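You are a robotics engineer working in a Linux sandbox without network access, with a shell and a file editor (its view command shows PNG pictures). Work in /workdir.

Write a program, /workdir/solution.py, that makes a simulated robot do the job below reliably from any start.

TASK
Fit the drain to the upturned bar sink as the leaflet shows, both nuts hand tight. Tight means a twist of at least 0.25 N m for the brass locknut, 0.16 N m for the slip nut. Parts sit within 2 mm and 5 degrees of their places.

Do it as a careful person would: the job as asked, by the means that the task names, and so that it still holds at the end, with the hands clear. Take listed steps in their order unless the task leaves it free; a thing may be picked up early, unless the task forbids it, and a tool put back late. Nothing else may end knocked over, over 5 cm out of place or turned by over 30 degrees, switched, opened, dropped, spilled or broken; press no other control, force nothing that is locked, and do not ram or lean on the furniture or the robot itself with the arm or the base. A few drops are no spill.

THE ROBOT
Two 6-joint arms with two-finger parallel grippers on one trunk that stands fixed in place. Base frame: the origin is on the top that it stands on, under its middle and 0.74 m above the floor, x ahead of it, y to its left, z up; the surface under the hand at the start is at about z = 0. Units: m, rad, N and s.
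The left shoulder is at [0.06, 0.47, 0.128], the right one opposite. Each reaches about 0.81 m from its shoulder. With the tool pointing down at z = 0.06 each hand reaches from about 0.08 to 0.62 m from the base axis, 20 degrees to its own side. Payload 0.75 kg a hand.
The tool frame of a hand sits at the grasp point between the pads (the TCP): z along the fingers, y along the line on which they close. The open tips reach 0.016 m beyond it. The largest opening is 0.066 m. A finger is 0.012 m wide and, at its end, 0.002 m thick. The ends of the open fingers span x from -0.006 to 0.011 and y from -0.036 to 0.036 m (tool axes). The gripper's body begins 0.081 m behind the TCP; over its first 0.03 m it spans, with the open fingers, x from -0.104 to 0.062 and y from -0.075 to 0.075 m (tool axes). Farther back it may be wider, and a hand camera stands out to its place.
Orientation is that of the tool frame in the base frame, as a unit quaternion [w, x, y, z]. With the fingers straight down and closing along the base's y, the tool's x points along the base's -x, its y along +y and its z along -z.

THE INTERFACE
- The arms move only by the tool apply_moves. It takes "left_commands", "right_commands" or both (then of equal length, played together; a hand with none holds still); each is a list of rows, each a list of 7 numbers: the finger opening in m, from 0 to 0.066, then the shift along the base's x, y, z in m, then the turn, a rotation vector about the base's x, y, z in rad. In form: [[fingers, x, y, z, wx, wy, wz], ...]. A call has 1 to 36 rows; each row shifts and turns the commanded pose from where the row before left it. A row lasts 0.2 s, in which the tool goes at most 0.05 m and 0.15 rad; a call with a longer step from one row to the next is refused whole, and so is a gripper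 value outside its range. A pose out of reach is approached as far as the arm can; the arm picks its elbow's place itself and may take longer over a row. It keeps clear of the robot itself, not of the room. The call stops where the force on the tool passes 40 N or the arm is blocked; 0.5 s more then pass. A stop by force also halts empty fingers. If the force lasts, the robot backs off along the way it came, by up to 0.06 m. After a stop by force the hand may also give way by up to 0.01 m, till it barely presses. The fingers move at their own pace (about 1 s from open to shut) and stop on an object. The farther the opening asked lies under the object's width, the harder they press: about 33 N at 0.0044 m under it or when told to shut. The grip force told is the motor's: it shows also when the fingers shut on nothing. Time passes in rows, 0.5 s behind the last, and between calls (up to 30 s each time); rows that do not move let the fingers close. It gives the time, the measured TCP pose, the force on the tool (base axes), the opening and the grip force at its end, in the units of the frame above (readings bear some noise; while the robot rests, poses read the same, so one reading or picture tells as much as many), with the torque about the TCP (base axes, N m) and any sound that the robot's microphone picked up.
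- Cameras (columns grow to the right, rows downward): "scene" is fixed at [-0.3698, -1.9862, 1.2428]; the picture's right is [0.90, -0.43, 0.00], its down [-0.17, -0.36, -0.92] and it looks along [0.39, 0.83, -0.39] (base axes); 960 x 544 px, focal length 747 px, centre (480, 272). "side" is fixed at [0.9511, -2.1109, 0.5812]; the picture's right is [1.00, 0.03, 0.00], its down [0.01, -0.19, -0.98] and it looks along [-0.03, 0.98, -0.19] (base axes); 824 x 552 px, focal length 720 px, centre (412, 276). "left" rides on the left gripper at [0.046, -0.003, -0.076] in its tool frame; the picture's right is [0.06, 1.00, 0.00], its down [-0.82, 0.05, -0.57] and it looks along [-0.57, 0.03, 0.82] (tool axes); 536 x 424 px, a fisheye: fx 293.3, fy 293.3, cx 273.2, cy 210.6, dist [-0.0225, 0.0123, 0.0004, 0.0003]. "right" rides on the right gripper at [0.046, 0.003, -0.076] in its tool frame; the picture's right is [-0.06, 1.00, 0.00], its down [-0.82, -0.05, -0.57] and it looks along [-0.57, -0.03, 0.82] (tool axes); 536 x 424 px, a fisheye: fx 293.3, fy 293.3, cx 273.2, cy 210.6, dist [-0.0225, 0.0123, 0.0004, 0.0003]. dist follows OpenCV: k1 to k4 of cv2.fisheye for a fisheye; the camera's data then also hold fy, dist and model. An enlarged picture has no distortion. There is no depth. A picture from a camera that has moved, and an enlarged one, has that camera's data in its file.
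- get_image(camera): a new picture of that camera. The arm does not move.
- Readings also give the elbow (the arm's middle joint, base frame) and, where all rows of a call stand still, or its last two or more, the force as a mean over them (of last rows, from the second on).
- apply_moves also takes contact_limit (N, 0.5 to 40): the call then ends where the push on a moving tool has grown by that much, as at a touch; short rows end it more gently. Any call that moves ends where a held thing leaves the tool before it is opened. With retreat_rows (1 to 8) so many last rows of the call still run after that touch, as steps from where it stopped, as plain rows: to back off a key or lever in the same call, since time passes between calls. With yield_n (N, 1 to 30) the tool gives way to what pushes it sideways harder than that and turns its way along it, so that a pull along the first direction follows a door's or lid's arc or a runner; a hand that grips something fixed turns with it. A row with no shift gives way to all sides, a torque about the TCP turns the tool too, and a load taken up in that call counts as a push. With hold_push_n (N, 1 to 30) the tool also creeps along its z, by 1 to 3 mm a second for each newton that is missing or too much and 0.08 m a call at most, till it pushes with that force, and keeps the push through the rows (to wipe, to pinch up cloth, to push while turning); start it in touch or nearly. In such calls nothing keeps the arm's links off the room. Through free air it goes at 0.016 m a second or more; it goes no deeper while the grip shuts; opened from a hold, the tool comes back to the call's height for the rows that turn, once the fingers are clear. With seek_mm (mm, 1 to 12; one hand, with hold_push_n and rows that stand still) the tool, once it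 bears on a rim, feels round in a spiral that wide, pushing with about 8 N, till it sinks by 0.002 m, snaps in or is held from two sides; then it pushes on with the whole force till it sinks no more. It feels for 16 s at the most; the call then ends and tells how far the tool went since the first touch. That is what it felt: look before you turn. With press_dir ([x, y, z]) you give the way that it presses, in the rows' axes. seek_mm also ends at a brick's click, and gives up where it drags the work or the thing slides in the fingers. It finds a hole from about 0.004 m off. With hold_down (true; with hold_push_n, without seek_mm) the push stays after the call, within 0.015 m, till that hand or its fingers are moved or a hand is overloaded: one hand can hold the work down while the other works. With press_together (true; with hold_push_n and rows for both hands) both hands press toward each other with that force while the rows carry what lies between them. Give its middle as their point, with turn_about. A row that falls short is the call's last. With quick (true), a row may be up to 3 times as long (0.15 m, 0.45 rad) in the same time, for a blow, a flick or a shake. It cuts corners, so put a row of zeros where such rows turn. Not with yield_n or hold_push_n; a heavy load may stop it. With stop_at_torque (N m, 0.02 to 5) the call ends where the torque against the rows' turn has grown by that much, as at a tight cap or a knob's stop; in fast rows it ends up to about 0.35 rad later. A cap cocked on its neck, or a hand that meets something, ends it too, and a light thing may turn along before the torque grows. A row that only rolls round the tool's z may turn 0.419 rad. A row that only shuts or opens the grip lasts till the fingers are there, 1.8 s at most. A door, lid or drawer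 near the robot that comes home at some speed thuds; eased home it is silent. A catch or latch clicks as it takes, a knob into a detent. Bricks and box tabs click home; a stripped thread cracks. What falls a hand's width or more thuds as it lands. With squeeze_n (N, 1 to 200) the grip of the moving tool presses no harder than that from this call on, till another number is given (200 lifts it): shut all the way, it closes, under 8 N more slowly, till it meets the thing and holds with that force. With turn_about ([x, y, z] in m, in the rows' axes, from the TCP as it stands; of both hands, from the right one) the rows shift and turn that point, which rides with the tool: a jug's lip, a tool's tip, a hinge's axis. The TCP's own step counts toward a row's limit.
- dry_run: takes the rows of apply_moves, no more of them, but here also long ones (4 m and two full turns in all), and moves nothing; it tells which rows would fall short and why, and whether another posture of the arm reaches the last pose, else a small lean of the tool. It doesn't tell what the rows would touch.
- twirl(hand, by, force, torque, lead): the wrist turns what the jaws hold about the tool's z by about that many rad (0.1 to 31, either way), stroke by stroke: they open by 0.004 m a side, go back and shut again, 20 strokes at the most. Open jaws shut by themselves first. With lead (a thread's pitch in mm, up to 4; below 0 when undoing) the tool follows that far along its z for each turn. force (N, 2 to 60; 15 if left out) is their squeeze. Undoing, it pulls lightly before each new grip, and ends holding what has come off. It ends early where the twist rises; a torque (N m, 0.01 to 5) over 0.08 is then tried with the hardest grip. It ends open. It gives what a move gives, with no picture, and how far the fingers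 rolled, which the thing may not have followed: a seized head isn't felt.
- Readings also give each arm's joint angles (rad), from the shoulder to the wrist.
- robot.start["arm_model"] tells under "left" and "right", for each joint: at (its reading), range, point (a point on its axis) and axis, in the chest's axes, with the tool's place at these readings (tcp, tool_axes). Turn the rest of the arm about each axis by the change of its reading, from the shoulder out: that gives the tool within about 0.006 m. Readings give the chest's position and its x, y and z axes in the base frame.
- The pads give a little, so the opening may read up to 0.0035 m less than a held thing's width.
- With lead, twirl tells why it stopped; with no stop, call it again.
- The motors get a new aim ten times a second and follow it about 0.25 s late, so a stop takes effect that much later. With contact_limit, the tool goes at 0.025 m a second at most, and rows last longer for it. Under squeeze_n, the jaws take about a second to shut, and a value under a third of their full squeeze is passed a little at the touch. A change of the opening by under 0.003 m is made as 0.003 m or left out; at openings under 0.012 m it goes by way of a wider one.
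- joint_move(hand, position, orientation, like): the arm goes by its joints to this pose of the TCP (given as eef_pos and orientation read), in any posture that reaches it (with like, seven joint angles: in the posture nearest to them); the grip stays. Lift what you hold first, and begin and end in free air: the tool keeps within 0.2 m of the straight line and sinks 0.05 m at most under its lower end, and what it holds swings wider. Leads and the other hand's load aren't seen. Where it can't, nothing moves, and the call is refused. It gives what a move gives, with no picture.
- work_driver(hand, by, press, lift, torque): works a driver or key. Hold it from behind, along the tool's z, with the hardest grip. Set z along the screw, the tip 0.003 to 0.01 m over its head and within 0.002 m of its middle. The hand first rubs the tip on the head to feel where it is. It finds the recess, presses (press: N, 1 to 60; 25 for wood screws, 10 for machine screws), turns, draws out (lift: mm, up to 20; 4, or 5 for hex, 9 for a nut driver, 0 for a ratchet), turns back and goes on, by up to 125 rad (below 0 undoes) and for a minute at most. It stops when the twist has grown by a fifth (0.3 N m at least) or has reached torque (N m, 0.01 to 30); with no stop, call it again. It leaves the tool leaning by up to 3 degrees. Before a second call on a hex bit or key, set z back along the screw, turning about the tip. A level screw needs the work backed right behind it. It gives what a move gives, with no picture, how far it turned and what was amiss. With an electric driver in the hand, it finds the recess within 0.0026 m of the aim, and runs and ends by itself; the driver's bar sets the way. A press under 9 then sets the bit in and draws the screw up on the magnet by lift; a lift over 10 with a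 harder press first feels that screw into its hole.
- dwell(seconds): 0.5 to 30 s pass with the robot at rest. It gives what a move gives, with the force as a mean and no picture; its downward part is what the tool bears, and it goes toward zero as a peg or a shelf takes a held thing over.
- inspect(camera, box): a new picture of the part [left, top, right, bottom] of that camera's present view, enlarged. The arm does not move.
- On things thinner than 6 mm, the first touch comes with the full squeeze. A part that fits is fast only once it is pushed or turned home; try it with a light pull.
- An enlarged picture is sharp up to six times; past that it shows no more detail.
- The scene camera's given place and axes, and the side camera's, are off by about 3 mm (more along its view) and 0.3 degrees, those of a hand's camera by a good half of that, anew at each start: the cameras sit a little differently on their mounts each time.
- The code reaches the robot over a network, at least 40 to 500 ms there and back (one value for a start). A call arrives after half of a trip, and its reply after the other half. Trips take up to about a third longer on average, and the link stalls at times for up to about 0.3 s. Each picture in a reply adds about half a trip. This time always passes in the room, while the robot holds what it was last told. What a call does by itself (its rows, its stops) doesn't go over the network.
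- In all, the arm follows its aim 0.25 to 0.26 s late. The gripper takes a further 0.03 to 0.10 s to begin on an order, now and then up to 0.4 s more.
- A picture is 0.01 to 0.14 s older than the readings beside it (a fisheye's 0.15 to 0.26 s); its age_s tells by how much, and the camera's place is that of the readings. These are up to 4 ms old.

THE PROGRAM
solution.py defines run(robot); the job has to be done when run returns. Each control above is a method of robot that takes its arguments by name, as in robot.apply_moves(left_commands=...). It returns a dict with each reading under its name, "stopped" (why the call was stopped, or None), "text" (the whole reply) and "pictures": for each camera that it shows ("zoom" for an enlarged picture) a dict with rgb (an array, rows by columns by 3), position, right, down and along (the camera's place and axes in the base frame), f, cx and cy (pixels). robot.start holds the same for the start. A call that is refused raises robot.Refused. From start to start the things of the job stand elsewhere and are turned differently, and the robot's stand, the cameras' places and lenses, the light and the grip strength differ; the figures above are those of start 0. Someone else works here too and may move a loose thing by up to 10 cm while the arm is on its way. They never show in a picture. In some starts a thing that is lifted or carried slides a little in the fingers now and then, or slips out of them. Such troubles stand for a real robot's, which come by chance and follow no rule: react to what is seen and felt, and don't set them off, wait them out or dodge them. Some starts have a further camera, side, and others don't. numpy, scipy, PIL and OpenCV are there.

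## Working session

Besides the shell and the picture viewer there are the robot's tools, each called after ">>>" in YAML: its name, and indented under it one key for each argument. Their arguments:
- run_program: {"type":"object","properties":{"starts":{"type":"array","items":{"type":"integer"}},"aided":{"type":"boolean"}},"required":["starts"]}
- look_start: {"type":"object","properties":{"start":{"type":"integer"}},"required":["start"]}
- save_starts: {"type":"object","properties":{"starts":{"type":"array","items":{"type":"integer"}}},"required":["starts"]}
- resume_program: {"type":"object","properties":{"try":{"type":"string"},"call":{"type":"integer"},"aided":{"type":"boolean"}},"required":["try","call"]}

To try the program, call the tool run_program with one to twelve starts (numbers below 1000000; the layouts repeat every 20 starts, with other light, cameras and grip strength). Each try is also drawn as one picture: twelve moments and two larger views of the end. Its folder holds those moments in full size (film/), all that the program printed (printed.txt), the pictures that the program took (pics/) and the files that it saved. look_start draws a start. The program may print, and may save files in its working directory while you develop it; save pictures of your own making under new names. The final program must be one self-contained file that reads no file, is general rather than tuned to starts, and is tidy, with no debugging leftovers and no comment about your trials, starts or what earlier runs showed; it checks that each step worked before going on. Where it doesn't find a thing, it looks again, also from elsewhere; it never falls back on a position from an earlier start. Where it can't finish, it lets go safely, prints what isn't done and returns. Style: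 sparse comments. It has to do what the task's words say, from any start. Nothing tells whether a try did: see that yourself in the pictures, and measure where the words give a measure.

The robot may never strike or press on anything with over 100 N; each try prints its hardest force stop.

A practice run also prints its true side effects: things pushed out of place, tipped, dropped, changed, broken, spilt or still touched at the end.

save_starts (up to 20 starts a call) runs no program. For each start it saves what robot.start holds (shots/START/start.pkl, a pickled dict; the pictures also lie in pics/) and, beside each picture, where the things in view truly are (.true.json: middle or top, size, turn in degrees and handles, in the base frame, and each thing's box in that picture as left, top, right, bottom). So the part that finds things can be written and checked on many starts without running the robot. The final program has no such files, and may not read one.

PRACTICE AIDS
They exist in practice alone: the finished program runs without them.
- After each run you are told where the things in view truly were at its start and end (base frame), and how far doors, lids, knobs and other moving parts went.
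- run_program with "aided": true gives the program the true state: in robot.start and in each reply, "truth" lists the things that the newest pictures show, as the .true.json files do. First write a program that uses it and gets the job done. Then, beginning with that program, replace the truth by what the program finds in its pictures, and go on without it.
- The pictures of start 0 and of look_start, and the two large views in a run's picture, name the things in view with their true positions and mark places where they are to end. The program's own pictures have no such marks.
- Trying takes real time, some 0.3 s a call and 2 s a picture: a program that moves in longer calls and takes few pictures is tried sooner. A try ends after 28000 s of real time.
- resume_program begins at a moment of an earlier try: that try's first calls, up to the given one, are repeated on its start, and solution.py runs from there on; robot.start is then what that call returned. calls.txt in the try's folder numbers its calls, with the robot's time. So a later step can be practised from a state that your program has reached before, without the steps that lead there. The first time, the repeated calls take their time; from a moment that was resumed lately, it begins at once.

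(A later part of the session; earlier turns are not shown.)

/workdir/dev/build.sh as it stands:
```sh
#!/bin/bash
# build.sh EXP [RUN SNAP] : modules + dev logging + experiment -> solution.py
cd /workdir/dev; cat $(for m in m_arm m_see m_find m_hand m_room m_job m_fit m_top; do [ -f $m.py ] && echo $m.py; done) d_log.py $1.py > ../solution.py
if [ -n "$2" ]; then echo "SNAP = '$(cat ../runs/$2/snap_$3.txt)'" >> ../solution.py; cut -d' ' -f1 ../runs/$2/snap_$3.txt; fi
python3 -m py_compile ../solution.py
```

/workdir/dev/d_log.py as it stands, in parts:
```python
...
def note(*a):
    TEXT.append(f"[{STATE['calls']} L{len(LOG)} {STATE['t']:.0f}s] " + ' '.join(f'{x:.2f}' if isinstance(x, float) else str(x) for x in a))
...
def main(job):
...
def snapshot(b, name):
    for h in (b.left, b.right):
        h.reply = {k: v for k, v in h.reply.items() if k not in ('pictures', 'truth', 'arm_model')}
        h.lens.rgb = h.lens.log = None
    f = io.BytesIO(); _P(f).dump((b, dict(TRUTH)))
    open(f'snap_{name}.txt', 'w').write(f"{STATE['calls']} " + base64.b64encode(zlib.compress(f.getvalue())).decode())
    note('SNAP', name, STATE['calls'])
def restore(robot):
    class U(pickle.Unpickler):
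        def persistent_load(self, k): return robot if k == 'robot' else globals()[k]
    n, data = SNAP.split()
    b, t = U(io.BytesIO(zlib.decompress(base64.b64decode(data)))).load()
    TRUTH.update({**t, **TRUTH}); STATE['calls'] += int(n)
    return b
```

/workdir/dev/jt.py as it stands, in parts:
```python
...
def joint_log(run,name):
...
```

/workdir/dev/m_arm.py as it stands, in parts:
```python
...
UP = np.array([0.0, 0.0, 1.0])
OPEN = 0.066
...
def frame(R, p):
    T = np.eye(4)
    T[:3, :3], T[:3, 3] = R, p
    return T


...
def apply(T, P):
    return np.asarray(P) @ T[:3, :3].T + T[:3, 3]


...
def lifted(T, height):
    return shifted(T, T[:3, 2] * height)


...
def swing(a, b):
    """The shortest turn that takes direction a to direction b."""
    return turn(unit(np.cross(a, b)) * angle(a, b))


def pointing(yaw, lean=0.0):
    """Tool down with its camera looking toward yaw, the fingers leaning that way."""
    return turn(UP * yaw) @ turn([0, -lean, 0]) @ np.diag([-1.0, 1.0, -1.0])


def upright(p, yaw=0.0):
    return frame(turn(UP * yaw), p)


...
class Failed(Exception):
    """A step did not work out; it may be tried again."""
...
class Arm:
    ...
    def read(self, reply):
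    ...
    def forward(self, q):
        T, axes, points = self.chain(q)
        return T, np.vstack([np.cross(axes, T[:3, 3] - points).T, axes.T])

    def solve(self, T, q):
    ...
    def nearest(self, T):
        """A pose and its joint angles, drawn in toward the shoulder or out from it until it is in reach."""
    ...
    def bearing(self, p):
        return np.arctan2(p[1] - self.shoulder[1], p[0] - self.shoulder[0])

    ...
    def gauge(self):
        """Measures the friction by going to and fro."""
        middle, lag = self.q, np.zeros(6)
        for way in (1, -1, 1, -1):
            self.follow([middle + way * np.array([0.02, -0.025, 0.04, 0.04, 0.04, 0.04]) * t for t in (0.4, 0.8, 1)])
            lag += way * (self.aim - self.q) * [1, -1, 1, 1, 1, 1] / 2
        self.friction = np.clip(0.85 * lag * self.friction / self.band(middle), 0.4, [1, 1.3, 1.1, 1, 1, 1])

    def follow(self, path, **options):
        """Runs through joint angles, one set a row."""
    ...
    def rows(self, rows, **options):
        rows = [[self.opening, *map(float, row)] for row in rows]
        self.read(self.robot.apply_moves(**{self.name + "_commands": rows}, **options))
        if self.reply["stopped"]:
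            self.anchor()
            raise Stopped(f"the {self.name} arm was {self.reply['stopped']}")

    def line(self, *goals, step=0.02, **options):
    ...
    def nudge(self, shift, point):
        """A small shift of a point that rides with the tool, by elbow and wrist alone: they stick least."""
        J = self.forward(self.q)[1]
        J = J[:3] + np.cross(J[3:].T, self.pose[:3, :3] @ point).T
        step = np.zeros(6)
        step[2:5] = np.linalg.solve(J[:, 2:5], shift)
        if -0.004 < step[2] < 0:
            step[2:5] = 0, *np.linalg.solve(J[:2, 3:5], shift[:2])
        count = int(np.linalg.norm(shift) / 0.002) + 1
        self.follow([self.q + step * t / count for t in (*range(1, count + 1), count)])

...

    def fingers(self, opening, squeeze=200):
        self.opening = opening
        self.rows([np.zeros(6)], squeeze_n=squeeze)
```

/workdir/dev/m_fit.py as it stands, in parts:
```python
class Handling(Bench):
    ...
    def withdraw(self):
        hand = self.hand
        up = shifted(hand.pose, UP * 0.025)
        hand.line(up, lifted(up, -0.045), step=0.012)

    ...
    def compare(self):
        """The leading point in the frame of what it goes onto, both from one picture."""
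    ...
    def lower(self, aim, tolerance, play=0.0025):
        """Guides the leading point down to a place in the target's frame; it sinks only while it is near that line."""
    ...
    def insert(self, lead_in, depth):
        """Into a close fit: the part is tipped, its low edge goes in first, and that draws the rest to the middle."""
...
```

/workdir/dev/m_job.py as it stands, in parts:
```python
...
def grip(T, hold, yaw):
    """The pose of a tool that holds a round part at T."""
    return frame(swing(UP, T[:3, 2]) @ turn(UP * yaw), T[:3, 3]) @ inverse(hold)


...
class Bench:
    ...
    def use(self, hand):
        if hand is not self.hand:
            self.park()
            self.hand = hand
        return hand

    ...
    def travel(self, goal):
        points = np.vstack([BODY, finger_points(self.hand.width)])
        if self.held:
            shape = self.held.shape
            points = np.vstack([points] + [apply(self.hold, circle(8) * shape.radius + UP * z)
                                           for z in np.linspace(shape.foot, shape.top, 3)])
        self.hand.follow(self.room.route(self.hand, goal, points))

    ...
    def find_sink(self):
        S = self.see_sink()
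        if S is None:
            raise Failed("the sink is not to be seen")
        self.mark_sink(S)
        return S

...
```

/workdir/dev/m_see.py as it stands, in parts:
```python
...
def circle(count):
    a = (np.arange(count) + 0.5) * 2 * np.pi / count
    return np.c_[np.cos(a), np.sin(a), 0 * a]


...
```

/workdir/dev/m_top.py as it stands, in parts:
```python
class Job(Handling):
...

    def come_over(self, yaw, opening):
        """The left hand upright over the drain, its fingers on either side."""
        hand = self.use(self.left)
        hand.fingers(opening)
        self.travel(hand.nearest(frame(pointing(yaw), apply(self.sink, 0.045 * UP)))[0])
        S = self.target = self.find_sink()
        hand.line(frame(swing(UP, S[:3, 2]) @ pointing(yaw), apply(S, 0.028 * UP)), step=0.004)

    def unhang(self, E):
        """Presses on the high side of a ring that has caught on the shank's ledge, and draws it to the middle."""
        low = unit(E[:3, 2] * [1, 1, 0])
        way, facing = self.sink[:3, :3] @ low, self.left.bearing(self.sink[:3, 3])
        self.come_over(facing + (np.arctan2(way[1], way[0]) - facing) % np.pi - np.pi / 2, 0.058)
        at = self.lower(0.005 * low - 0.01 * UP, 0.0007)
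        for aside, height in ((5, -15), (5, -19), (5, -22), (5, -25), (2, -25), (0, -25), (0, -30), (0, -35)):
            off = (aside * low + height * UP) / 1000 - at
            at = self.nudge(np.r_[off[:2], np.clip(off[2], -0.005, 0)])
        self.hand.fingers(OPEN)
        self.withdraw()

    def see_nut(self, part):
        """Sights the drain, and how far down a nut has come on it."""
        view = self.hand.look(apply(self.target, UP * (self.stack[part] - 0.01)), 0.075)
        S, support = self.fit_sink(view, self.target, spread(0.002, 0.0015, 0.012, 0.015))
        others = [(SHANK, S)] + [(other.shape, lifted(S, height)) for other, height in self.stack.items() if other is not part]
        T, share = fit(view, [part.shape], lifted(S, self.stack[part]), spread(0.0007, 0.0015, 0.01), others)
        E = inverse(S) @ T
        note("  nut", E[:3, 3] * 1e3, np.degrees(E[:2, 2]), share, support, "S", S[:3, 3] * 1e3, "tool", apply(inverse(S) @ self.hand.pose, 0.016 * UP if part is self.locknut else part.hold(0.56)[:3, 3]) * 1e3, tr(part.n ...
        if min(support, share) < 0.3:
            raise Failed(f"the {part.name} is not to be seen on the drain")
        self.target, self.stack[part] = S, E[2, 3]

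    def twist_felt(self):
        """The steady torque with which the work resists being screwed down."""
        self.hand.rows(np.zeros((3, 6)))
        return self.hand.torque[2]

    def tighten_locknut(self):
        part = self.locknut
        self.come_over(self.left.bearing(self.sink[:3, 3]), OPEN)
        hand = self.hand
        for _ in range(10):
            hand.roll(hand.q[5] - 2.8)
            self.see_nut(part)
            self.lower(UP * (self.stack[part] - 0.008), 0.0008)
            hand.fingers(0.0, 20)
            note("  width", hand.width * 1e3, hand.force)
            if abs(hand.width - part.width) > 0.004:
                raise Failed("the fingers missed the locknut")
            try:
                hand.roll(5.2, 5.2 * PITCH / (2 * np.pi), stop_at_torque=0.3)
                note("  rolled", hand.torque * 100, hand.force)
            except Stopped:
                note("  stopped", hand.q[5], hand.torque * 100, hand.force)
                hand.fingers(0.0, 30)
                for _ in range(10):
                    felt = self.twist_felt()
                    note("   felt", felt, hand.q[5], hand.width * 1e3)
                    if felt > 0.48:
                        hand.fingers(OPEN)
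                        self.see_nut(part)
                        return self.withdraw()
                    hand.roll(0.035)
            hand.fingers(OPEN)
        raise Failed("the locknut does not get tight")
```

>>> resume_program:
  try: "039_start0"
  call: 171
  aided: true

```text
start 0: the program ran to its end; ended at 252 s after 76 calls; force stops 0; side effects: none; picture: runs/047_start0/film.png
truly, at the start (base frame, m): drain gasket middle [0.285, -0.182, 0.023], turned -87.0 degrees; friction washer middle [0.289, -0.278, 0.022], turned -87.0 degrees; flanged tailpiece middle [0.46, -0.223, 0.058], turned -87.0 degrees; brass locknut middle [0.4, -0.145, 0.019], turned 95.0 degrees; slip nut middle [0.434, -0.305, 0.022], turned -133.0 degrees; drain parts board middle [0.37, -0.227, 0.01], turned -87.0 degrees; sink drain leaflet middle [0.628, -0.242, 0.133], turned -90.0 degrees
truly, at the end (base frame, m): drain gasket middle [0.344, 0.04, 0.107], turned -46.0 degrees; friction washer middle [0.343, 0.04, 0.111], turned -33.0 degrees; flanged tailpiece middle [0.46, -0.223, 0.058], turned -87.0 degrees; brass locknut middle [0.344, 0.04, 0.119], turned 127.0 degrees; slip nut middle [0.434, -0.305, 0.022], turned -133.0 degrees; upturned bar sink middle [0.344, 0.04, 0.076], turned -90.0 degrees; drain parts board middle [0.37, -0.227, 0.01], turned -87.0 degrees; sink drain leaflet middle [0.628, -0.242, 0.133], turned -90.0 degrees
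([0.344, 0.04, 0.119], [0.113, 0.126], 0) ([0.344, 0.04, 0.076], [0.0, 0.151], 0)
real 89 cpu 3 pictures 29
```

```bash
cd /workdir/runs; cut -c1-260 047_start0/trace.txt
```

```text
[176 L9 174s] sink 0.73 [353.5  39.1 151. ] [0.2 0.3 0. ]
[179 L15 178s]   nut [ -0.2   0.9 -16.8] [ 0.  -0.1] 0.77 0.71 S [352.8  37.4 150.4] tool [ 2.4 -1.6 13.7] ([0.352, 0.04, 0.127], [0.121, 0.134], 0) 136.00 [0.352, 0.04, 0.076] -90.00 F [-5.   7.5 -2.6] T [-5.  2. -1.]
[180 L18 178s]   rel [ 2.9 -1.4 13.8] [-0.5  1.2]  0.73 H [ 0.  0. 16.] S [352.5  37.4 150.4] [-0.6 -0.3] F [-5.   7.5 -2.6]
[182 L22 180s]   rel [-0.3 -0.5 13.7] [-1.3  1.4]  0.72 H [ 0.  0. 16.] S [352.6  37.6 150.5] [-0.5 -0.2] F [-9.3 12.8 -6. ]
[184 L26 182s]   rel [ 0.3 -0.3  4.9] [-1.4  1.8]  0.71 H [ 0.  0. 16.] S [352.5  37.6 150.5] [-0.6 -0.3] F [ 1.3 -3.1  2.6]
[186 L30 183s]   rel [-0.1  1.5 -3.3] [-1.7  2.4]  0.72 H [ 0.  0. 16.] S [352.4  37.5 150.3] [-0.6 -0.2] F [ 4.9 -7.6  4.1]
[188 L34 185s]   rel [ 0.2 -0.1 -7.5] [-1.7  2.1]  0.72 H [ 0.  0. 16.] S [352.3  37.4 150. ] [-0.6 -0.3] F [ 4.8 -7.1  4.8]
[190 L38 187s]   rel [  0.3  -0.3 -15. ] [-1.8  2.2]  0.72 H [ 0.  0. 16.] S [352.4  37.6 150.2] [-0.6 -0.3] F [ 3.2 -4.1  2.5]
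[192 L42 189s]   rel [ -1.6  -0.4 -22.1] [-2.3  2.3]  0.68 H [ 0.  0. 16.] S [352.4  37.7 150.2] [-0.6 -0.3] F [ 5.3 -7.4  3.5]
[194 L46 190s]   rel [  0.9   0.4 -22.4] [-1.7  2.5]  0.69 H [ 0.  0. 16.] S [352.3  37.6 149.7] [-0.6 -0.2] F [ 5.7 -6.7  4.3]
[196 L50 191s]   rel [ -0.4  -0.3 -24. ] [-2.1  2.3]  0.70 H [ 0.  0. 16.] S [352.3  37.7 150.1] [-0.6 -0.3] F [ 0.5 -0.2  1.4]
[197 L51 193s]   width 56.90 [  8.2 -11.2  12.8]
[198 L52 196s]   rolled [29.  5.  4.] [ 4.6 -7.4  5.5]
[201 L58 201s]   nut [  0.    0.8 -17. ] [ 0.  -0.2] 0.74 0.47 S [352.7  37.2 151.5] tool [ -0.7   1.2 -28.9] ([0.352, 0.04, 0.126], [0.119, 0.132], 0) -160.00 [0.352, 0.04, 0.076] -90.00 F [-8.1 11.9 -4.6] T [-16. -20.   2.]
[202 L61 201s]   rel [ -0.7   1.1 -27.6] [-2.2  2.5]  0.71 H [ 0.  0. 16.] S [352.4  37.6 150.2] [-0.5 -0.2] F [-8.1 11.9 -4.6]
[204 L65 202s]   rel [ -0.7   0.9 -27.4] [-2.3  2.5]  0.70 H [ 0.  0. 16.] S [352.4  37.7 150.1] [-0.5 -0.3] F [-2.   3.7 -0.4]
[206 L69 203s]   rel [  0.8  -1.2 -27.7] [-1.9  1.9]  0.70 H [ 0.  0. 16.] S [352.3  37.5 148.9] [-0.5 -0.3] F [ 6.6 -8.2  2.7]
[208 L73 204s]   rel [  0.2  -0.4 -29.5] [-2.   2.1]  0.68 H [ 0.  0. 16.] S [352.3  37.7 150.1] [-0.5 -0.3] F [ 4.5 -6.5  2.8]
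[209 L74 206s]   width 58.80 [-2.   3.2 -0.2]
[210 L75 209s]   rolled [-20. -24.   7.] [-6.1 10.4 -3.4]
[213 L81 214s]   nut [ -0.2   0.1 -18.4] [ 0.2 -0.3] 0.65 0.66 S [352.4  37.9 150.2] tool [ -0.7   1.9 -32. ] ([0.352, 0.04, 0.124], [0.118, 0.131], 0) -88.00 [0.352, 0.04, 0.076] -90.00 F [-3.1  4.5 -1.8] T [-1.  4.  0.]
[214 L84 214s]   rel [ -0.5   1.9 -32. ] [-2.4  2.8]  0.69 H [ 0.  0. 16.] S [352.2  37.9 150.3] [-0.5 -0.2] F [-3.1  4.5 -1.8]
[216 L88 215s]   rel [  1.   -1.  -31.4] [-2.  2.]  0.70 H [ 0.  0. 16.] S [352.1  37.7 150.1] [-0.5 -0.3] F [ 0.5 -0.6  0.5]
[218 L92 216s]   rel [ -0.4   1.  -31. ] [-2.4  2.6]  0.69 H [ 0.  0. 16.] S [352.   38.  150.6] [-0.4 -0.2] F [-7.5 12.4 -5.1]
[220 L96 218s]   rel [  1.2  -2.5 -30.9] [-1.9  1.7]  0.71 H [ 0.  0. 16.] S [352.3  37.8 150. ] [-0.5 -0.3] F [ 4.9 -6.9  2.9]
[222 L100 219s]   rel [ -1.    1.5 -31.1] [-2.5  2.8]  0.71 H [ 0.  0. 16.] S [352.   37.9 150.3] [-0.5 -0.2] F [ 0.5 -1.1  0. ]
[224 L104 220s]   rel [  0.5  -0.5 -31.3] [-2.1  2.2]  0.67 H [ 0.  0. 16.] S [352.1  38.  150.1] [-0.5 -0.2] F [ 3.2 -4.9  3.4]
[225 L105 222s]   width 57.50 [-1.7  1.6  0.5]
[226 L106 225s]   rolled [ 14. -17.   3.] [-4.1  5.9 -0.4]
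[229 L112 230s]   nut [ -0.2   0.9 -20.1] [ 0.1 -0.3] 0.66 0.68 S [352.4  37.8 150.6] tool [  0.3   0.3 -33.1] ([0.352, 0.04, 0.123], [0.116, 0.129], 0) -27.00 [0.352, 0.04, 0.076] -90.00 F [-6.4  9.6 -3.4] T [ -6. -14.  -3.]
[230 L115 230s]   rel [  0.4   0.2 -32.7] [-1.9  2.4]  0.69 H [ 0.  0. 16.] S [352.3  37.9 150.2] [-0.5 -0.2] F [-6.4  9.6 -3.4]
[231 L116 231s]   width 57.80 [-6.  10.2 -1.7]
[232 L117 234s]   rolled [  2. -19.   6.] [-4.7  6.4 -0.7]
[235 L123 239s]   nut [ -0.1   0.9 -22.1] [ 0.1 -0.3] 0.71 0.69 S [352.   37.8 150.2] tool [  0.4   0.1 -33.1] ([0.352, 0.04, 0.121], [0.114, 0.127], 0) 33.00 [0.352, 0.04, 0.076] -90.00 F [-6.5  8.6 -2.9] T [-9. -1.  1.]
[236 L126 239s]   rel [  0.4   0.1 -32.9] [-1.8  2.3]  0.70 H [ 0.  0. 16.] S [352.1  37.8 150.1] [-0.5 -0.2] F [-6.5  8.6 -2.9]
[237 L127 241s]   width 56.70 [-7.9 12.3 -1.3]
[238 L128 244s] STOP stopped in row 14 (left hand): the torque grew by the amount asked; the commanded pose is now the measured one
[238 L128 244s]   stopped -1.84 [-22.  -5. -23.] [11.7 -5.   7.7]
[240 L130 246s]    felt 0.03 -1.81 39.70
[242 L132 248s]    felt 0.53 -1.81 39.70
[244 L137 249s]   nut [ -0.5  -0.  -24.7] [0.2 0.1] 0.76 0.75 S [346.   37.9 150.3] tool [  8.3   1.3 -32.2] ([0.344, 0.04, 0.119], [0.113, 0.126], 0) 127.00 [0.344, 0.04, 0.076] -90.00 F [-0.5  1.8 -1.1] T [-5.  5. -2.]
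[245 L138 252s] SNAP lock_tight 245
```

```bash
cd /workdir/dev; cat jt.py; python3 jt.py 047_start0 2>&1 | head -70
```

```text
from lib import *
class Fake:
    def __init__(s,k): s.start=pickle.load(open(f'/workdir/shots/{k%20}/start.pkl','rb'))
def joint_log(run,name):
    L=load(run);k=int(run.split('start')[1]);A=Arm(Fake(k),name);out=[];n=0;C=None
    for i,e in enumerate(L):
        if e[0]!='call': continue
        n+=1
        if e[1]!='apply_moves': continue
        r=e[3];A.read(r);rows=e[2].get(name+'_commands')
        if C is None: C=A.forward(A.aim)[0]
        if rows is None: continue
        for w in rows: C=frame(turn(w[4:])@C[:3,:3],C[:3,3]+w[1:4])
        if r['stopped']: C=A.pose
        aim=A.solve(C,A.q)
        if aim is not None: out.append((n,len(rows),aim,A.q.copy(),A.force.copy(),A.pose.copy(),A.forward(A.q)[1].T@np.r_[A.force,A.torque]))
    return A,out
if __name__=='__main__':
    A,o=joint_log(sys.argv[1],sys.argv[2]);lo,hi=map(int,sys.argv[3:5]);np.set_printoptions(precision=0,formatter={'float':lambda x:f'{x:5.0f}'})
    for a,b in zip(o,o[1:]):
        if lo<=b[0]<=hi: print(b[0],b[1],'daim',(b[2]-a[2])*1e3,'dq',(b[3]-a[3])*1e3,'lag',(b[2]-b[3])*1e3,'F',b[4])
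Traceback (most recent call last):
  File "/workdir/dev/jt.py", line 19, in <module>
    A,o=joint_log(sys.argv[1],sys.argv[2]);lo,hi=map(int,sys.argv[3:5]);np.set_printoptions(precision=0,formatter={'float':lambda x:f'{x:5.0f}'})
                              ~~~~~~~~^^^
IndexError: list index out of range
```

```bash
cd /workdir/dev; sed -i 's/if C is None: C=A.forward(A.aim)\[0\]/if C is None: C=A.forward(A.aim)[0] if r["time_s"]<10 else A.pose.copy()/' jt.py; python3 jt.py 047_start0 left 8 66;  python3 - <<'E'
import sys; sys.path.insert(0,'/workdir/dev')
import os; os.chdir('/workdir/dev')
os.system("grep -a friction ../runs/039_start*/trace.txt | cut -c1-200; grep -a -A12 misfit ../runs/039_start0/trace.txt | grep friction")
E
```

```text
10 3 daim [   -0     0     0    12    13     0] dq [    0     1    -1    11    14    10] lag [   -5   -29    38     8   -36    -1] F [   -9    13    -6]
12 5 daim [    0     0    30    -7   -21    -0] dq [   -1    -0    30    -3   -24    -2] lag [   -4   -29    38     4   -33     0] F [    1    -3     3]
14 5 daim [    0     0    20     0   -15    -0] dq [    1     2    27    -3   -16     1] lag [   -5   -30    31     7   -32    -0] F [    5    -8     4]
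16 5 daim [   -0     0    20     8   -23    -0] dq [   -1    -1    14     4   -19     0] lag [   -5   -30    37    12   -36    -1] F [    5    -7     5]
18 5 daim [    0     0    20     1   -17    -0] dq [    0    -0    26    -1   -23     1] lag [   -5   -30    31    13   -30    -2] F [    3    -4     2]
20 5 daim [    0     0    20     0   -17    -0] dq [    0     0    23     7   -17     0] lag [   -5   -30    29     7   -29    -2] F [    5    -7     4]
22 3 daim [    0     0     7   -12   -10    -0] dq [   -0    -0     3   -11    -7     0] lag [   -5   -30    33     5   -32    -2] F [    6    -7     4]
24 3 daim [   -0     0     7     9    -5    -0] dq [   -1    -1     5     9    -3    -1] lag [   -4   -29    34     6   -34    -1] F [    0    -0     1]
26 1 daim [   -0    -0     0     0    -0    -0] dq [   -0     1    -1    -2    -1     1] lag [   -4   -30    35     8   -33    -1] F [    8   -11    13]
27 14 daim [    2     1     4    -7    -4 -5198] dq [   -3    -1     7     7    -7 -5187] lag [    2   -28    32    -6   -30   -12] F [    5    -7     6]
28 1 daim [    0     0    -0     0     0     0] dq [    1    -1     2     3    -1    -8] lag [    1   -27    30    -9   -29    -5] F [   -1     1    -0]
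29 13 daim [   -2    -1     2     7    -2  5194] dq [    2     0     6    -8     1  5182] lag [   -3   -29    27     6   -33     7] F [   -8    12    -5]
32 2 daim [   -0    -0     0     0    -6    -0] dq [    0     1    -2     0     1     5] lag [   -4   -29    29     6   -40     2] F [   -2     4    -0]
34 2 daim [   -0    -0     0    -0    -5    -0] dq [   -1    -0     4    -0   -17     5] lag [   -3   -29    24     6   -28    -3] F [    7    -8     3]
36 2 daim [    0     0     0    -0    14     0] dq [    0     1     2     0     3     1] lag [   -3   -30    23     5   -18    -4] F [    4    -6     3]
38 1 daim [    0     0    -0    -0     0     0] dq [   -1    -1     1    -0     7     0] lag [   -2   -29    21     5   -25    -4] F [   -2     3    -0]
39 14 daim [    2     1     4    -7    -4 -5198] dq [    1     2     1     3    -5 -5186] lag [   -0   -29    24    -5   -24   -16] F [   -6    10    -3]
40 1 daim [    0    -0     0     0    -0     0] dq [   -1     2     0     1    -1    -8] lag [    0   -31    24    -5   -23    -8] F [   -3     5    -2]
41 13 daim [   -2    -1     2     7    -2  5194] dq [    1    -1     3    -6     6  5179] lag [   -3   -32    23     7   -31     7] F [   -3     4    -2]
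44 3 daim [   -0    -0     0     3   -16    -0] dq [   -1    -0    -2     3   -13     7] lag [   -2   -31    26     8   -34    -0] F [    0    -1     0]
46 2 daim [    0     0     0     1    13     0] dq [    0    -0    -2     0    15    -0] lag [   -2   -31    28     9   -35    -0] F [   -8    12    -5]
48 2 daim [   -0    -0     0     1   -12    -0] dq [    1     1    -1     1   -18     1] lag [   -4   -32    29     9   -29    -1] F [    5    -7     3]
50 3 daim [    0     0     0    -7    20     0] dq [    0     0     1    -2    20    -0] lag [   -4   -33    28     4   -30    -1] F [    0    -1     0]
52 2 daim [   -0    -0     0    -0   -15    -0] dq [   -0    -1     2    -1   -13    -0] lag [   -3   -31    26     4   -32    -1] F [    3    -5     3]
54 1 daim [   -0    -0     0     0    -0    -0] dq [    1    -0     2    -2    -4    -0] lag [   -5   -31    24     7   -28    -1] F [   -2     2     0]
55 14 daim [    2     1     4    -7    -4 -5198] dq [   -2    -1     7     3    -3 -5183] lag [   -0   -29    21    -3   -28   -16] F [   -4     6    -0]
56 1 daim [    0     0    -0     0     0     0] dq [   -0    -0     0     3    -1    -8] lag [   -0   -29    21    -7   -27    -8] F [   -4     4    -2]
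57 14 daim [   -2    -1     2     7    -2  5198] dq [    2    -0    -1    -9     3  5189] lag [   -5   -30    24    10   -32     2] F [   -6    10    -3]
60 1 daim [   -0    -0     0     0    -0    -0] dq [   -0     1    -2     2     0     3] lag [   -5   -31    26     8   -32    -1] F [   -6    10    -2]
61 14 daim [    2     1     4    -7    -4 -5198] dq [   -2    -2    10     5    -8 -5184] lag [   -0   -27    20    -4   -28   -15] F [   -5     6    -1]
62 1 daim [    0     0     0     0    -0     0] dq [    0     0    -0     3     0    -8] lag [   -0   -28    21    -7   -28    -8] F [   -3     5    -1]
63 13 daim [   -2    -1     2     7    -2  5198] dq [    1    -1    -3    -7     3  5184] lag [   -4   -28    26     7   -33     6] F [   -6     9    -3]
66 1 daim [   -0    -0     0     0    -0    -0] dq [   -1     3    -7     1     6     7] lag [   -3   -31    33     6   -39    -1] F [   -8    12    -1]
../runs/039_start0/trace.txt: [ 0.4 -0.2 -0.  -0.2 -0.3 -0.2]] friction [0.6 0.6 0.4 1.  1.  0.7] [0.7 0.6 0.4 1.  0.9 1. ]
../runs/039_start4/trace.txt: [-1.1  0.3  0.  -0.7  0.3  0.2]] friction [0.4 0.6 0.5 1.  1.  0.4] [0.6 0.6 0.6 1.  1.  1. ]
../runs/039_start8/trace.txt: [-0.5  0.4  0.1  0.   0.5 -0. ]] friction [0.9 0.7 0.7 1.  1.  1. ] [0.7 0.6 0.4 0.8 1.  1. ]
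 [ 0.4 -0.2 -0.  -0.2 -0.3 -0.2]] friction [0.6 0.6 0.4 1.  1.  0.7] [0.7 0.6 0.4 1.  0.9 1. ]
```

```bash
cd /workdir/dev; cat > /tmp/p.py <<'E'
import sys; sys.path.insert(0,'/workdir/dev')
from jt import *
import cv2
D={2:[],3:[],4:[]}
for run in ('039_start0','039_start4','039_start8','043_start8','044_start8','047_start0','037_start8','037_start23','038_start23','038_start8'):
  for name in ('left','right'):
    A,o=joint_log(run,name)
    for j in D:
        way=0;pend=0
        for a,b in zip(o,o[1:]):
            da,dq=(b[2]-a[2])[j]*1e3,(b[3]-a[3])[j]*1e3
            small=np.abs(b[2]-a[2])[[0,1,5]].max()<0.001
            if small and abs(da)>0.6 and way: D[j].append((da*way,dq*way,pend*way,name=='left',int(run.split('start')[1])))
            if abs(dq)>3: way=np.sign(dq);pend=0
            else: pend+=da-dq
ims=[]
for j,d in D.items():
    d=np.array(d);im=np.full((600,600,3),255,np.uint8)
    for k in range(-30,31,10): cv2.line(im,(300+k*8,0),(300+k*8,600),(220,)*3);cv2.line(im,(0,300+k*8),(600,300+k*8),(220,)*3)
    cv2.line(im,(0,600),(600,0),(150,)*3)
    for da,dq,p,l,s in d: cv2.circle(im,(int(300+(da+p)*8),int(300-dq*8)),3,{0:(0,0,255),4:(0,160,0),8:(255,0,0),23:(0,0,0)}[s],-1 if l else 1)
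    ims.append(im);print(j,len(d))
cv2.imwrite('/workdir/pics/m.png',np.hstack(ims))
E
python3 /tmp/p.py
```

```text
2 288
3 182
4 319
```

View /workdir/pics/m.png

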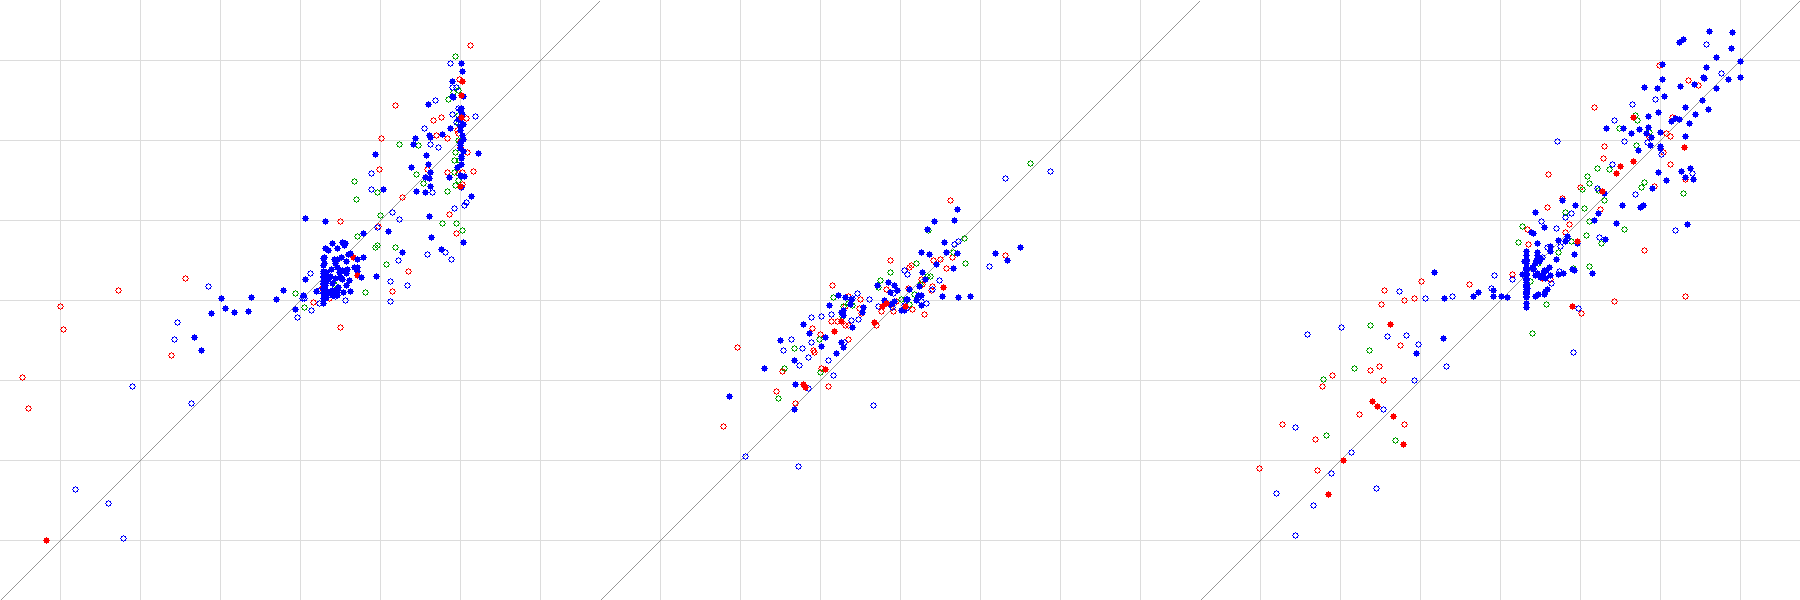

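```bash
cd /workdir/dev; python3 - <<'E'
s=open('m_arm.py').read()
old=s[s.index("        count = int(np.linalg.norm(shift) / 0.002) + 1"):s.index("    def fingers")]
new='''        count, goal = int(np.linalg.norm(shift) / 0.002) + 1, self.q + step
        back = (np.abs(self.slack - (step < 0)) > 0.5) & (np.abs(step) > 0.002)
        self.follow([self.q + step * t / count for t in (*range(1, count + 1), count)])
        short = back * np.sign(step) * (goal - self.q)
        self.friction[3:5] = np.clip(self.friction + 45 * short, 0.1, 1)[3:5]

    def roll(self, by, pace=0.4, **options):
        """Turns the tool about its own z, clockwise as it looks."""
        count, before = int(abs(by) / pace) + 1, self.forward(self.aim)[0]
        self.rows([np.r_[0, 0, 0, before[:3, 2] * by / count]] * count, **options)
        self.aim = self.solve(before @ upright([0, 0, 0], by), self.aim - [0, 0, 0, 0, 0, by])

'''
s=s.replace(old,new)
s=s.replace("0.4, [1, 1.3, 1.1, 1, 1, 1])","0.4, [1, 1.3, 1.1, 0.8, 0.7, 1])")
open('m_arm.py','w').write(s)
s=open('m_top.py').read()
old=s[s.index("    def come_over"):s.index("    def unhang")]
new='''    def come_over(self, yaw, opening, height):
        """The left hand upright over the drain, its fingertips on either side of it at a height."""
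        hand = self.use(self.left)
        hand.fingers(opening)
        self.travel(hand.nearest(frame(pointing(yaw), apply(self.sink, 0.045 * UP)))[0])
        self.target = self.find_sink()
        for tips in (0.012, height):
            hand.line(frame(swing(UP, self.target[:3, 2]) @ pointing(yaw), apply(self.target, (tips + 0.016) * UP)), step=0.004)
            self.compare()

'''
s=s.replace(old,new).replace("np.pi / 2, 0.058)","np.pi / 2, 0.058, -0.003)")
old=s[s.index("    def tighten_locknut"):]
new='''    def tighten_locknut(self):
        part, hand = self.locknut, self.left
        self.come_over(hand.bearing(self.sink[:3, 3]), OPEN, -0.011)
        for _ in range(12):
            hand.roll(hand.q[5] - 2.8)
            self.see_nut(part)
            self.lower(UP * (self.stack[part] - 0.008), 0.0012)
            near = self.stack[part] < part.seat + 0.0035
            hand.fingers(0.0, 30 if near else 20)
            note("  width", hand.width * 1e3, hand.force)
            try:
                for by in [1.7] * 3 if near else [5.2]:
                    if abs(hand.width - part.width) > 0.004 or self.twist_felt() > 0.25:
                        break
                    hand.roll(by, 0.05 if near else 0.4, stop_at_torque=0.3)
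                    note("  rolled", hand.torque * 100, hand.force)
            except Stopped:
                note("  stopped", hand.q[5], hand.torque * 100, hand.force)
            for _ in range(6 if near else 0):
                felt = self.twist_felt()
                note("   felt", felt, hand.q[5], hand.width * 1e3)
                if abs(hand.width - part.width) > 0.004:
                    break
                if felt > 0.45:
                    hand.fingers(OPEN)
                    self.see_nut(part)
                    return self.withdraw()
                hand.roll(0.03)
            hand.fingers(OPEN)
        raise Failed("the locknut does not get tight")
'''
s=s.replace(old,new)
open('m_top.py','w').write(s)
E
./build.sh e29 039_start0 lock_done
```

```text
171
```

>>> resume_program:
  try: "039_start0"
  call: 171
  aided: true

```text
start 0: the program ran to its end; ended at 274 s after 77 calls; force stops 0; side effects: none; picture: runs/048_start0/film.png
truly, at the start (base frame, m): drain gasket middle [0.285, -0.182, 0.023], turned -87.0 degrees; friction washer middle [0.289, -0.278, 0.022], turned -87.0 degrees; flanged tailpiece middle [0.46, -0.223, 0.058], turned -87.0 degrees; brass locknut middle [0.4, -0.145, 0.019], turned 95.0 degrees; slip nut middle [0.434, -0.305, 0.022], turned -133.0 degrees; drain parts board middle [0.37, -0.227, 0.01], turned -87.0 degrees; sink drain leaflet middle [0.628, -0.242, 0.133], turned -90.0 degrees
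truly, at the end (base frame, m): drain gasket middle [0.351, 0.042, 0.107], turned -46.0 degrees; friction washer middle [0.35, 0.041, 0.111], turned -33.0 degrees; flanged tailpiece middle [0.46, -0.223, 0.058], turned -87.0 degrees; brass locknut middle [0.351, 0.042, 0.119], turned 132.0 degrees; slip nut middle [0.434, -0.305, 0.022], turned -133.0 degrees; upturned bar sink middle [0.351, 0.042, 0.076], turned -90.0 degrees; drain parts board middle [0.37, -0.227, 0.01], turned -87.0 degrees; sink drain leaflet middle [0.628, -0.242, 0.133], turned -90.0 degrees
([0.351, 0.042, 0.119], [0.113, 0.126], 0) ([0.351, 0.042, 0.076], [0.0, 0.151], 0)
real 119 cpu 4 pictures 25
```

```bash
cd /workdir/runs; sed 's/ H \[.*F / F /' 048_start0/trace.txt | cut -c1-230
```

```text
[176 L9 174s] sink 0.72 [353.7  39.1 151.1] [0.2 0.3 0. ]
[178 L13 176s]   rel [-0.5  0.2 12.1] [-0. -0.]  0.76 F [-9.6 15.5 -6.8]
[180 L17 178s]   rel [ 1.8 -1.7 -6.9] [ 0.1 -0. ]  0.77 F [  8.3 -12.6   3.8]
[182 L22 181s]   nut [ -0.2   1.1 -17.1] [-0.1 -0.1] 0.79 0.72 S [352.2  38.5 151.2] tool [ 2.4 -1.2 -8.7] ([0.352, 0.04, 0.127], [0.121, 0.134], 0) 136.00 [0.352, 0.04, 0.076] -90.00 F [-5.6  6.4 -4.9] T [-16. -12.  -2.]
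[183 L25 181s]   rel [ 2.1 -0.3 -7.8] [-0.6  1.1]  0.72 F [-5.6  6.4 -4.9]
[185 L29 183s]   rel [  1.2  -1.1 -13.1] [-0.9  0.9]  0.71 F [  7.8 -12.5   4.6]
[187 L33 184s]   rel [ -1.4   0.1 -20.9] [-1.6  1.3]  0.72 F [ 3.6 -6.2 -1. ]
[189 L37 186s]   rel [ -1.    0.3 -21.8] [-1.6  1.3]  0.73 F [  7.5 -12.8   4.1]
[191 L41 187s]   rel [  0.9  -0.3 -25.3] [-1.   1.1]  0.69 F [  7.6 -12.    3.2]
[192 L42 189s]   width 56.70 [  7.6 -11.8   6.2]
[194 L44 193s]   rolled [25. -7.  5.] [ 2.  -5.8 -0.7]
[197 L50 198s]   nut [ -0.2   0.9 -17.7] [-0.  -0.2] 0.76 0.72 S [352.3  37.7 150.2] tool [  2.4   1.  -20.2] ([0.352, 0.04, 0.126], [0.119, 0.132], 0) -161.00 [0.352, 0.04, 0.076] -90.00 F [-3.8  4.9 -2.9] T [-2. -5. -1.]
[198 L53 198s]   rel [  2.4   1.  -20.1] [-0.6  1.2]  0.72 F [-3.8  4.9 -2.9]
[200 L57 199s]   rel [ -0.9  -0.2 -19.9] [-1.5  0.8]  0.72 F [-1.9  1.7 -1.6]
[202 L61 201s]   rel [  0.7  -1.  -23.3] [-1.   0.6]  0.71 F [ 5.4 -8.6  4. ]
[204 L65 202s]   rel [  0.5   0.6 -28.5] [-1.1  1. ]  0.69 F [ 2.7 -3.5 -0.2]
[205 L66 204s]   width 58.80 [  7.1 -10.5   5.3]
[207 L68 208s]   rolled [-22. -26.   7.] [-2.1  2.5 -2.2]
[210 L74 213s]   nut [ -0.2   0.  -18.8] [ 0.1 -0.2] 0.66 0.71 S [351.2  38.8 151.4] tool [  0.5   1.4 -29.4] ([0.351, 0.042, 0.124], [0.118, 0.131], 0) -89.00 [0.351, 0.042, 0.076] -90.00 F [-5.6  9.6 -4.4] T [-16.  -4.   3.]
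[211 L77 213s]   rel [  0.8   0.8 -28.2] [-1.2  1.3]  0.72 F [-5.6  9.6 -4.4]
[212 L78 214s]   width 55.20 [-3.8  6.6 -0.4]
[214 L80 219s]   rolled [ 19. -24.   7.] [-5.5  8.3 -2.9]
[217 L86 223s]   nut [ -0.2   0.9 -20.4] [ 0.1 -0.4] 0.82 0.69 S [351.3  39.4 151.1] tool [  0.3   1.3 -29.8] ([0.351, 0.042, 0.123], [0.116, 0.129], 0) -27.00 [0.351, 0.042, 0.076] -90.00 F [-6.5  8.3 -4.8] T [-22.  -8.  -4.]
[218 L89 223s]   rel [  0.5   1.1 -28.9] [-1.3  1.3]  0.70 F [-6.5  8.3 -4.8]
[220 L93 225s]   rel [ -0.4  -0.1 -28.1] [-1.6  1. ]  0.71 F [-0.2 -0.1  0.6]
[221 L94 226s]   width 55.40 [-1.3  2.9  0.5]
[223 L96 231s]   rolled [ 16. -30.   8.] [-7.6 10.6 -5.1]
[226 L102 236s]   nut [ -0.1   1.  -22.9] [ 0.  -0.1] 0.76 0.67 S [351.   39.5 150.4] tool [ -0.7  -0.6 -25.9] ([0.351, 0.042, 0.121], [0.114, 0.127], 0) 34.00 [0.351, 0.042, 0.076] -90.00 F [-3.6  6.1 -3.6] T [-4. -7. -3.]
[227 L105 236s]   rel [ -0.6  -0.7 -25.8] [-1.4  0.6]  0.72 F [-3.6  6.1 -3.6]
[229 L109 238s]   rel [  1.   -1.  -25.8] [-1.   0.6]  0.71 F [ 1.4 -2.3  1.4]
[231 L113 239s]   rel [  0.1   0.2 -30.9] [-1.2  0.9]  0.73 F [-3.7  5.3 -1.6]
[232 L114 241s]   width 55.20 [-2.1  3.7  0.1]
[234 L116 249s]   rolled [74.  9.  6.] [  6.6 -11.3  10.5]
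[236 L118 258s]   rolled [  6. -59.   8.] [-1.  -0.4  0.5]
[238 L120 265s] STOP stopped in row 25 (left hand): the torque grew by the amount asked; the commanded pose is now the measured one
[238 L120 265s]   stopped -1.74 [ 32. -10.  -4.] [-2.6  2.9 -1. ]
[239 L121 266s]    felt -0.07 -1.74 55.00
[241 L123 268s]    felt 0.27 -1.74 55.00
[243 L125 270s]    felt 0.60 -1.75 55.00
[245 L130 271s]   nut [ -0.8  -0.5 -24. ] [0.  0.1] 0.67 0.75 S [352.6  39.4 150.2] tool [ -0.    0.6 -33.1] ([0.351, 0.042, 0.119], [0.113, 0.126], 0) 132.00 [0.351, 0.042, 0.076] -90.00 F [-1.4  0.7  1. ] T [16.  5.  2.]
[246 L131 274s] SNAP lock_tight 246
```

```bash
cd /workdir/dev; sed -i 's/part.hold(0.56)/part.hold(0.62)/' m_top.py; cat > e30.py <<'E'


def job(robot):
    b = restore(robot)
    part, hand = b.slip_nut, b.use(b.left)
    hold, facing = part.hold(0.62), hand.bearing(b.sink[:3, 3])
    def at(S, a, back=0.0): return lifted(grip(lifted(S, b.stack[part]), hold, facing + a), -back)
    hand.fingers(OPEN)
    b.travel(at(b.sink, 0, 0.08))
    b.target = b.find_sink()
    for back in (0.04, 0.015, 0):
        hand.line(at(b.target, 0, back), step=0.005); b.see_nut(part)
    if 'side' in robot.start['pictures'] or 1:
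        try: robot.inspect(camera='side', box=[100, 200, 300, 350])
        except Exception as e: print(e)
    A = np.linspace(1.4, -1.4, 5); S = {}
    def sweep(a0, a1, S): hand.line(*[at(S, a) for a in np.linspace(a0, a1, int(abs(a1 - a0) / 0.1) + 2)[1:]])
    sweep(0, 1.4, b.target); b.see_nut(part); S[0] = b.target
    for k in range(1, 5):
        sweep(A[k - 1], A[k], b.target); b.see_nut(part); S[k] = b.target
    snapshot(b, 'swing')
    for n in range(4):
        note('back')
        sweep(A[4], A[2], S[2]); sweep(A[2], A[0], S[0]); b.see_nut(part)
        hand.fingers(0, 10); note('width', hand.width * 1e3)
        for k in range(1, 5):
            sweep(A[k - 1], A[k], S[k]); b.see_nut(part)
        hand.fingers(OPEN)
run = main(job)
E
./build.sh e30 039_start0 slip_done
```

```text
298
```

>>> resume_program:
  try: "039_start0"
  call: 298
  aided: true

```text
start 0: the program ran to its end; ended at 383 s after 76 calls; force stops 0; side effects: none; picture: runs/049_start0/film.png
truly, at the start (base frame, m): drain gasket middle [0.285, -0.182, 0.023], turned -87.0 degrees; friction washer middle [0.289, -0.278, 0.022], turned -87.0 degrees; flanged tailpiece middle [0.46, -0.223, 0.058], turned -87.0 degrees; brass locknut middle [0.4, -0.145, 0.019], turned 95.0 degrees; slip nut middle [0.434, -0.305, 0.022], turned -133.0 degrees; drain parts board middle [0.37, -0.227, 0.01], turned -87.0 degrees; sink drain leaflet middle [0.628, -0.242, 0.133], turned -90.0 degrees
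truly, at the end (base frame, m): drain gasket middle [0.353, 0.041, 0.108], turned -45.0 degrees; friction washer middle [0.352, 0.04, 0.112], turned -33.0 degrees; flanged tailpiece middle [0.352, 0.041, 0.197], turned -59.0 degrees; brass locknut middle [0.352, 0.041, 0.127], turned 136.0 degrees; slip nut middle [0.352, 0.041, 0.154], turned -1.0 degrees; upturned bar sink middle [0.352, 0.041, 0.076], turned -90.0 degrees; drain parts board middle [0.369, -0.227, 0.01], turned -87.0 degrees; sink drain leaflet middle [0.628, -0.242, 0.133], turned -90.0 degrees
real 133 cpu 5 pictures 30
```

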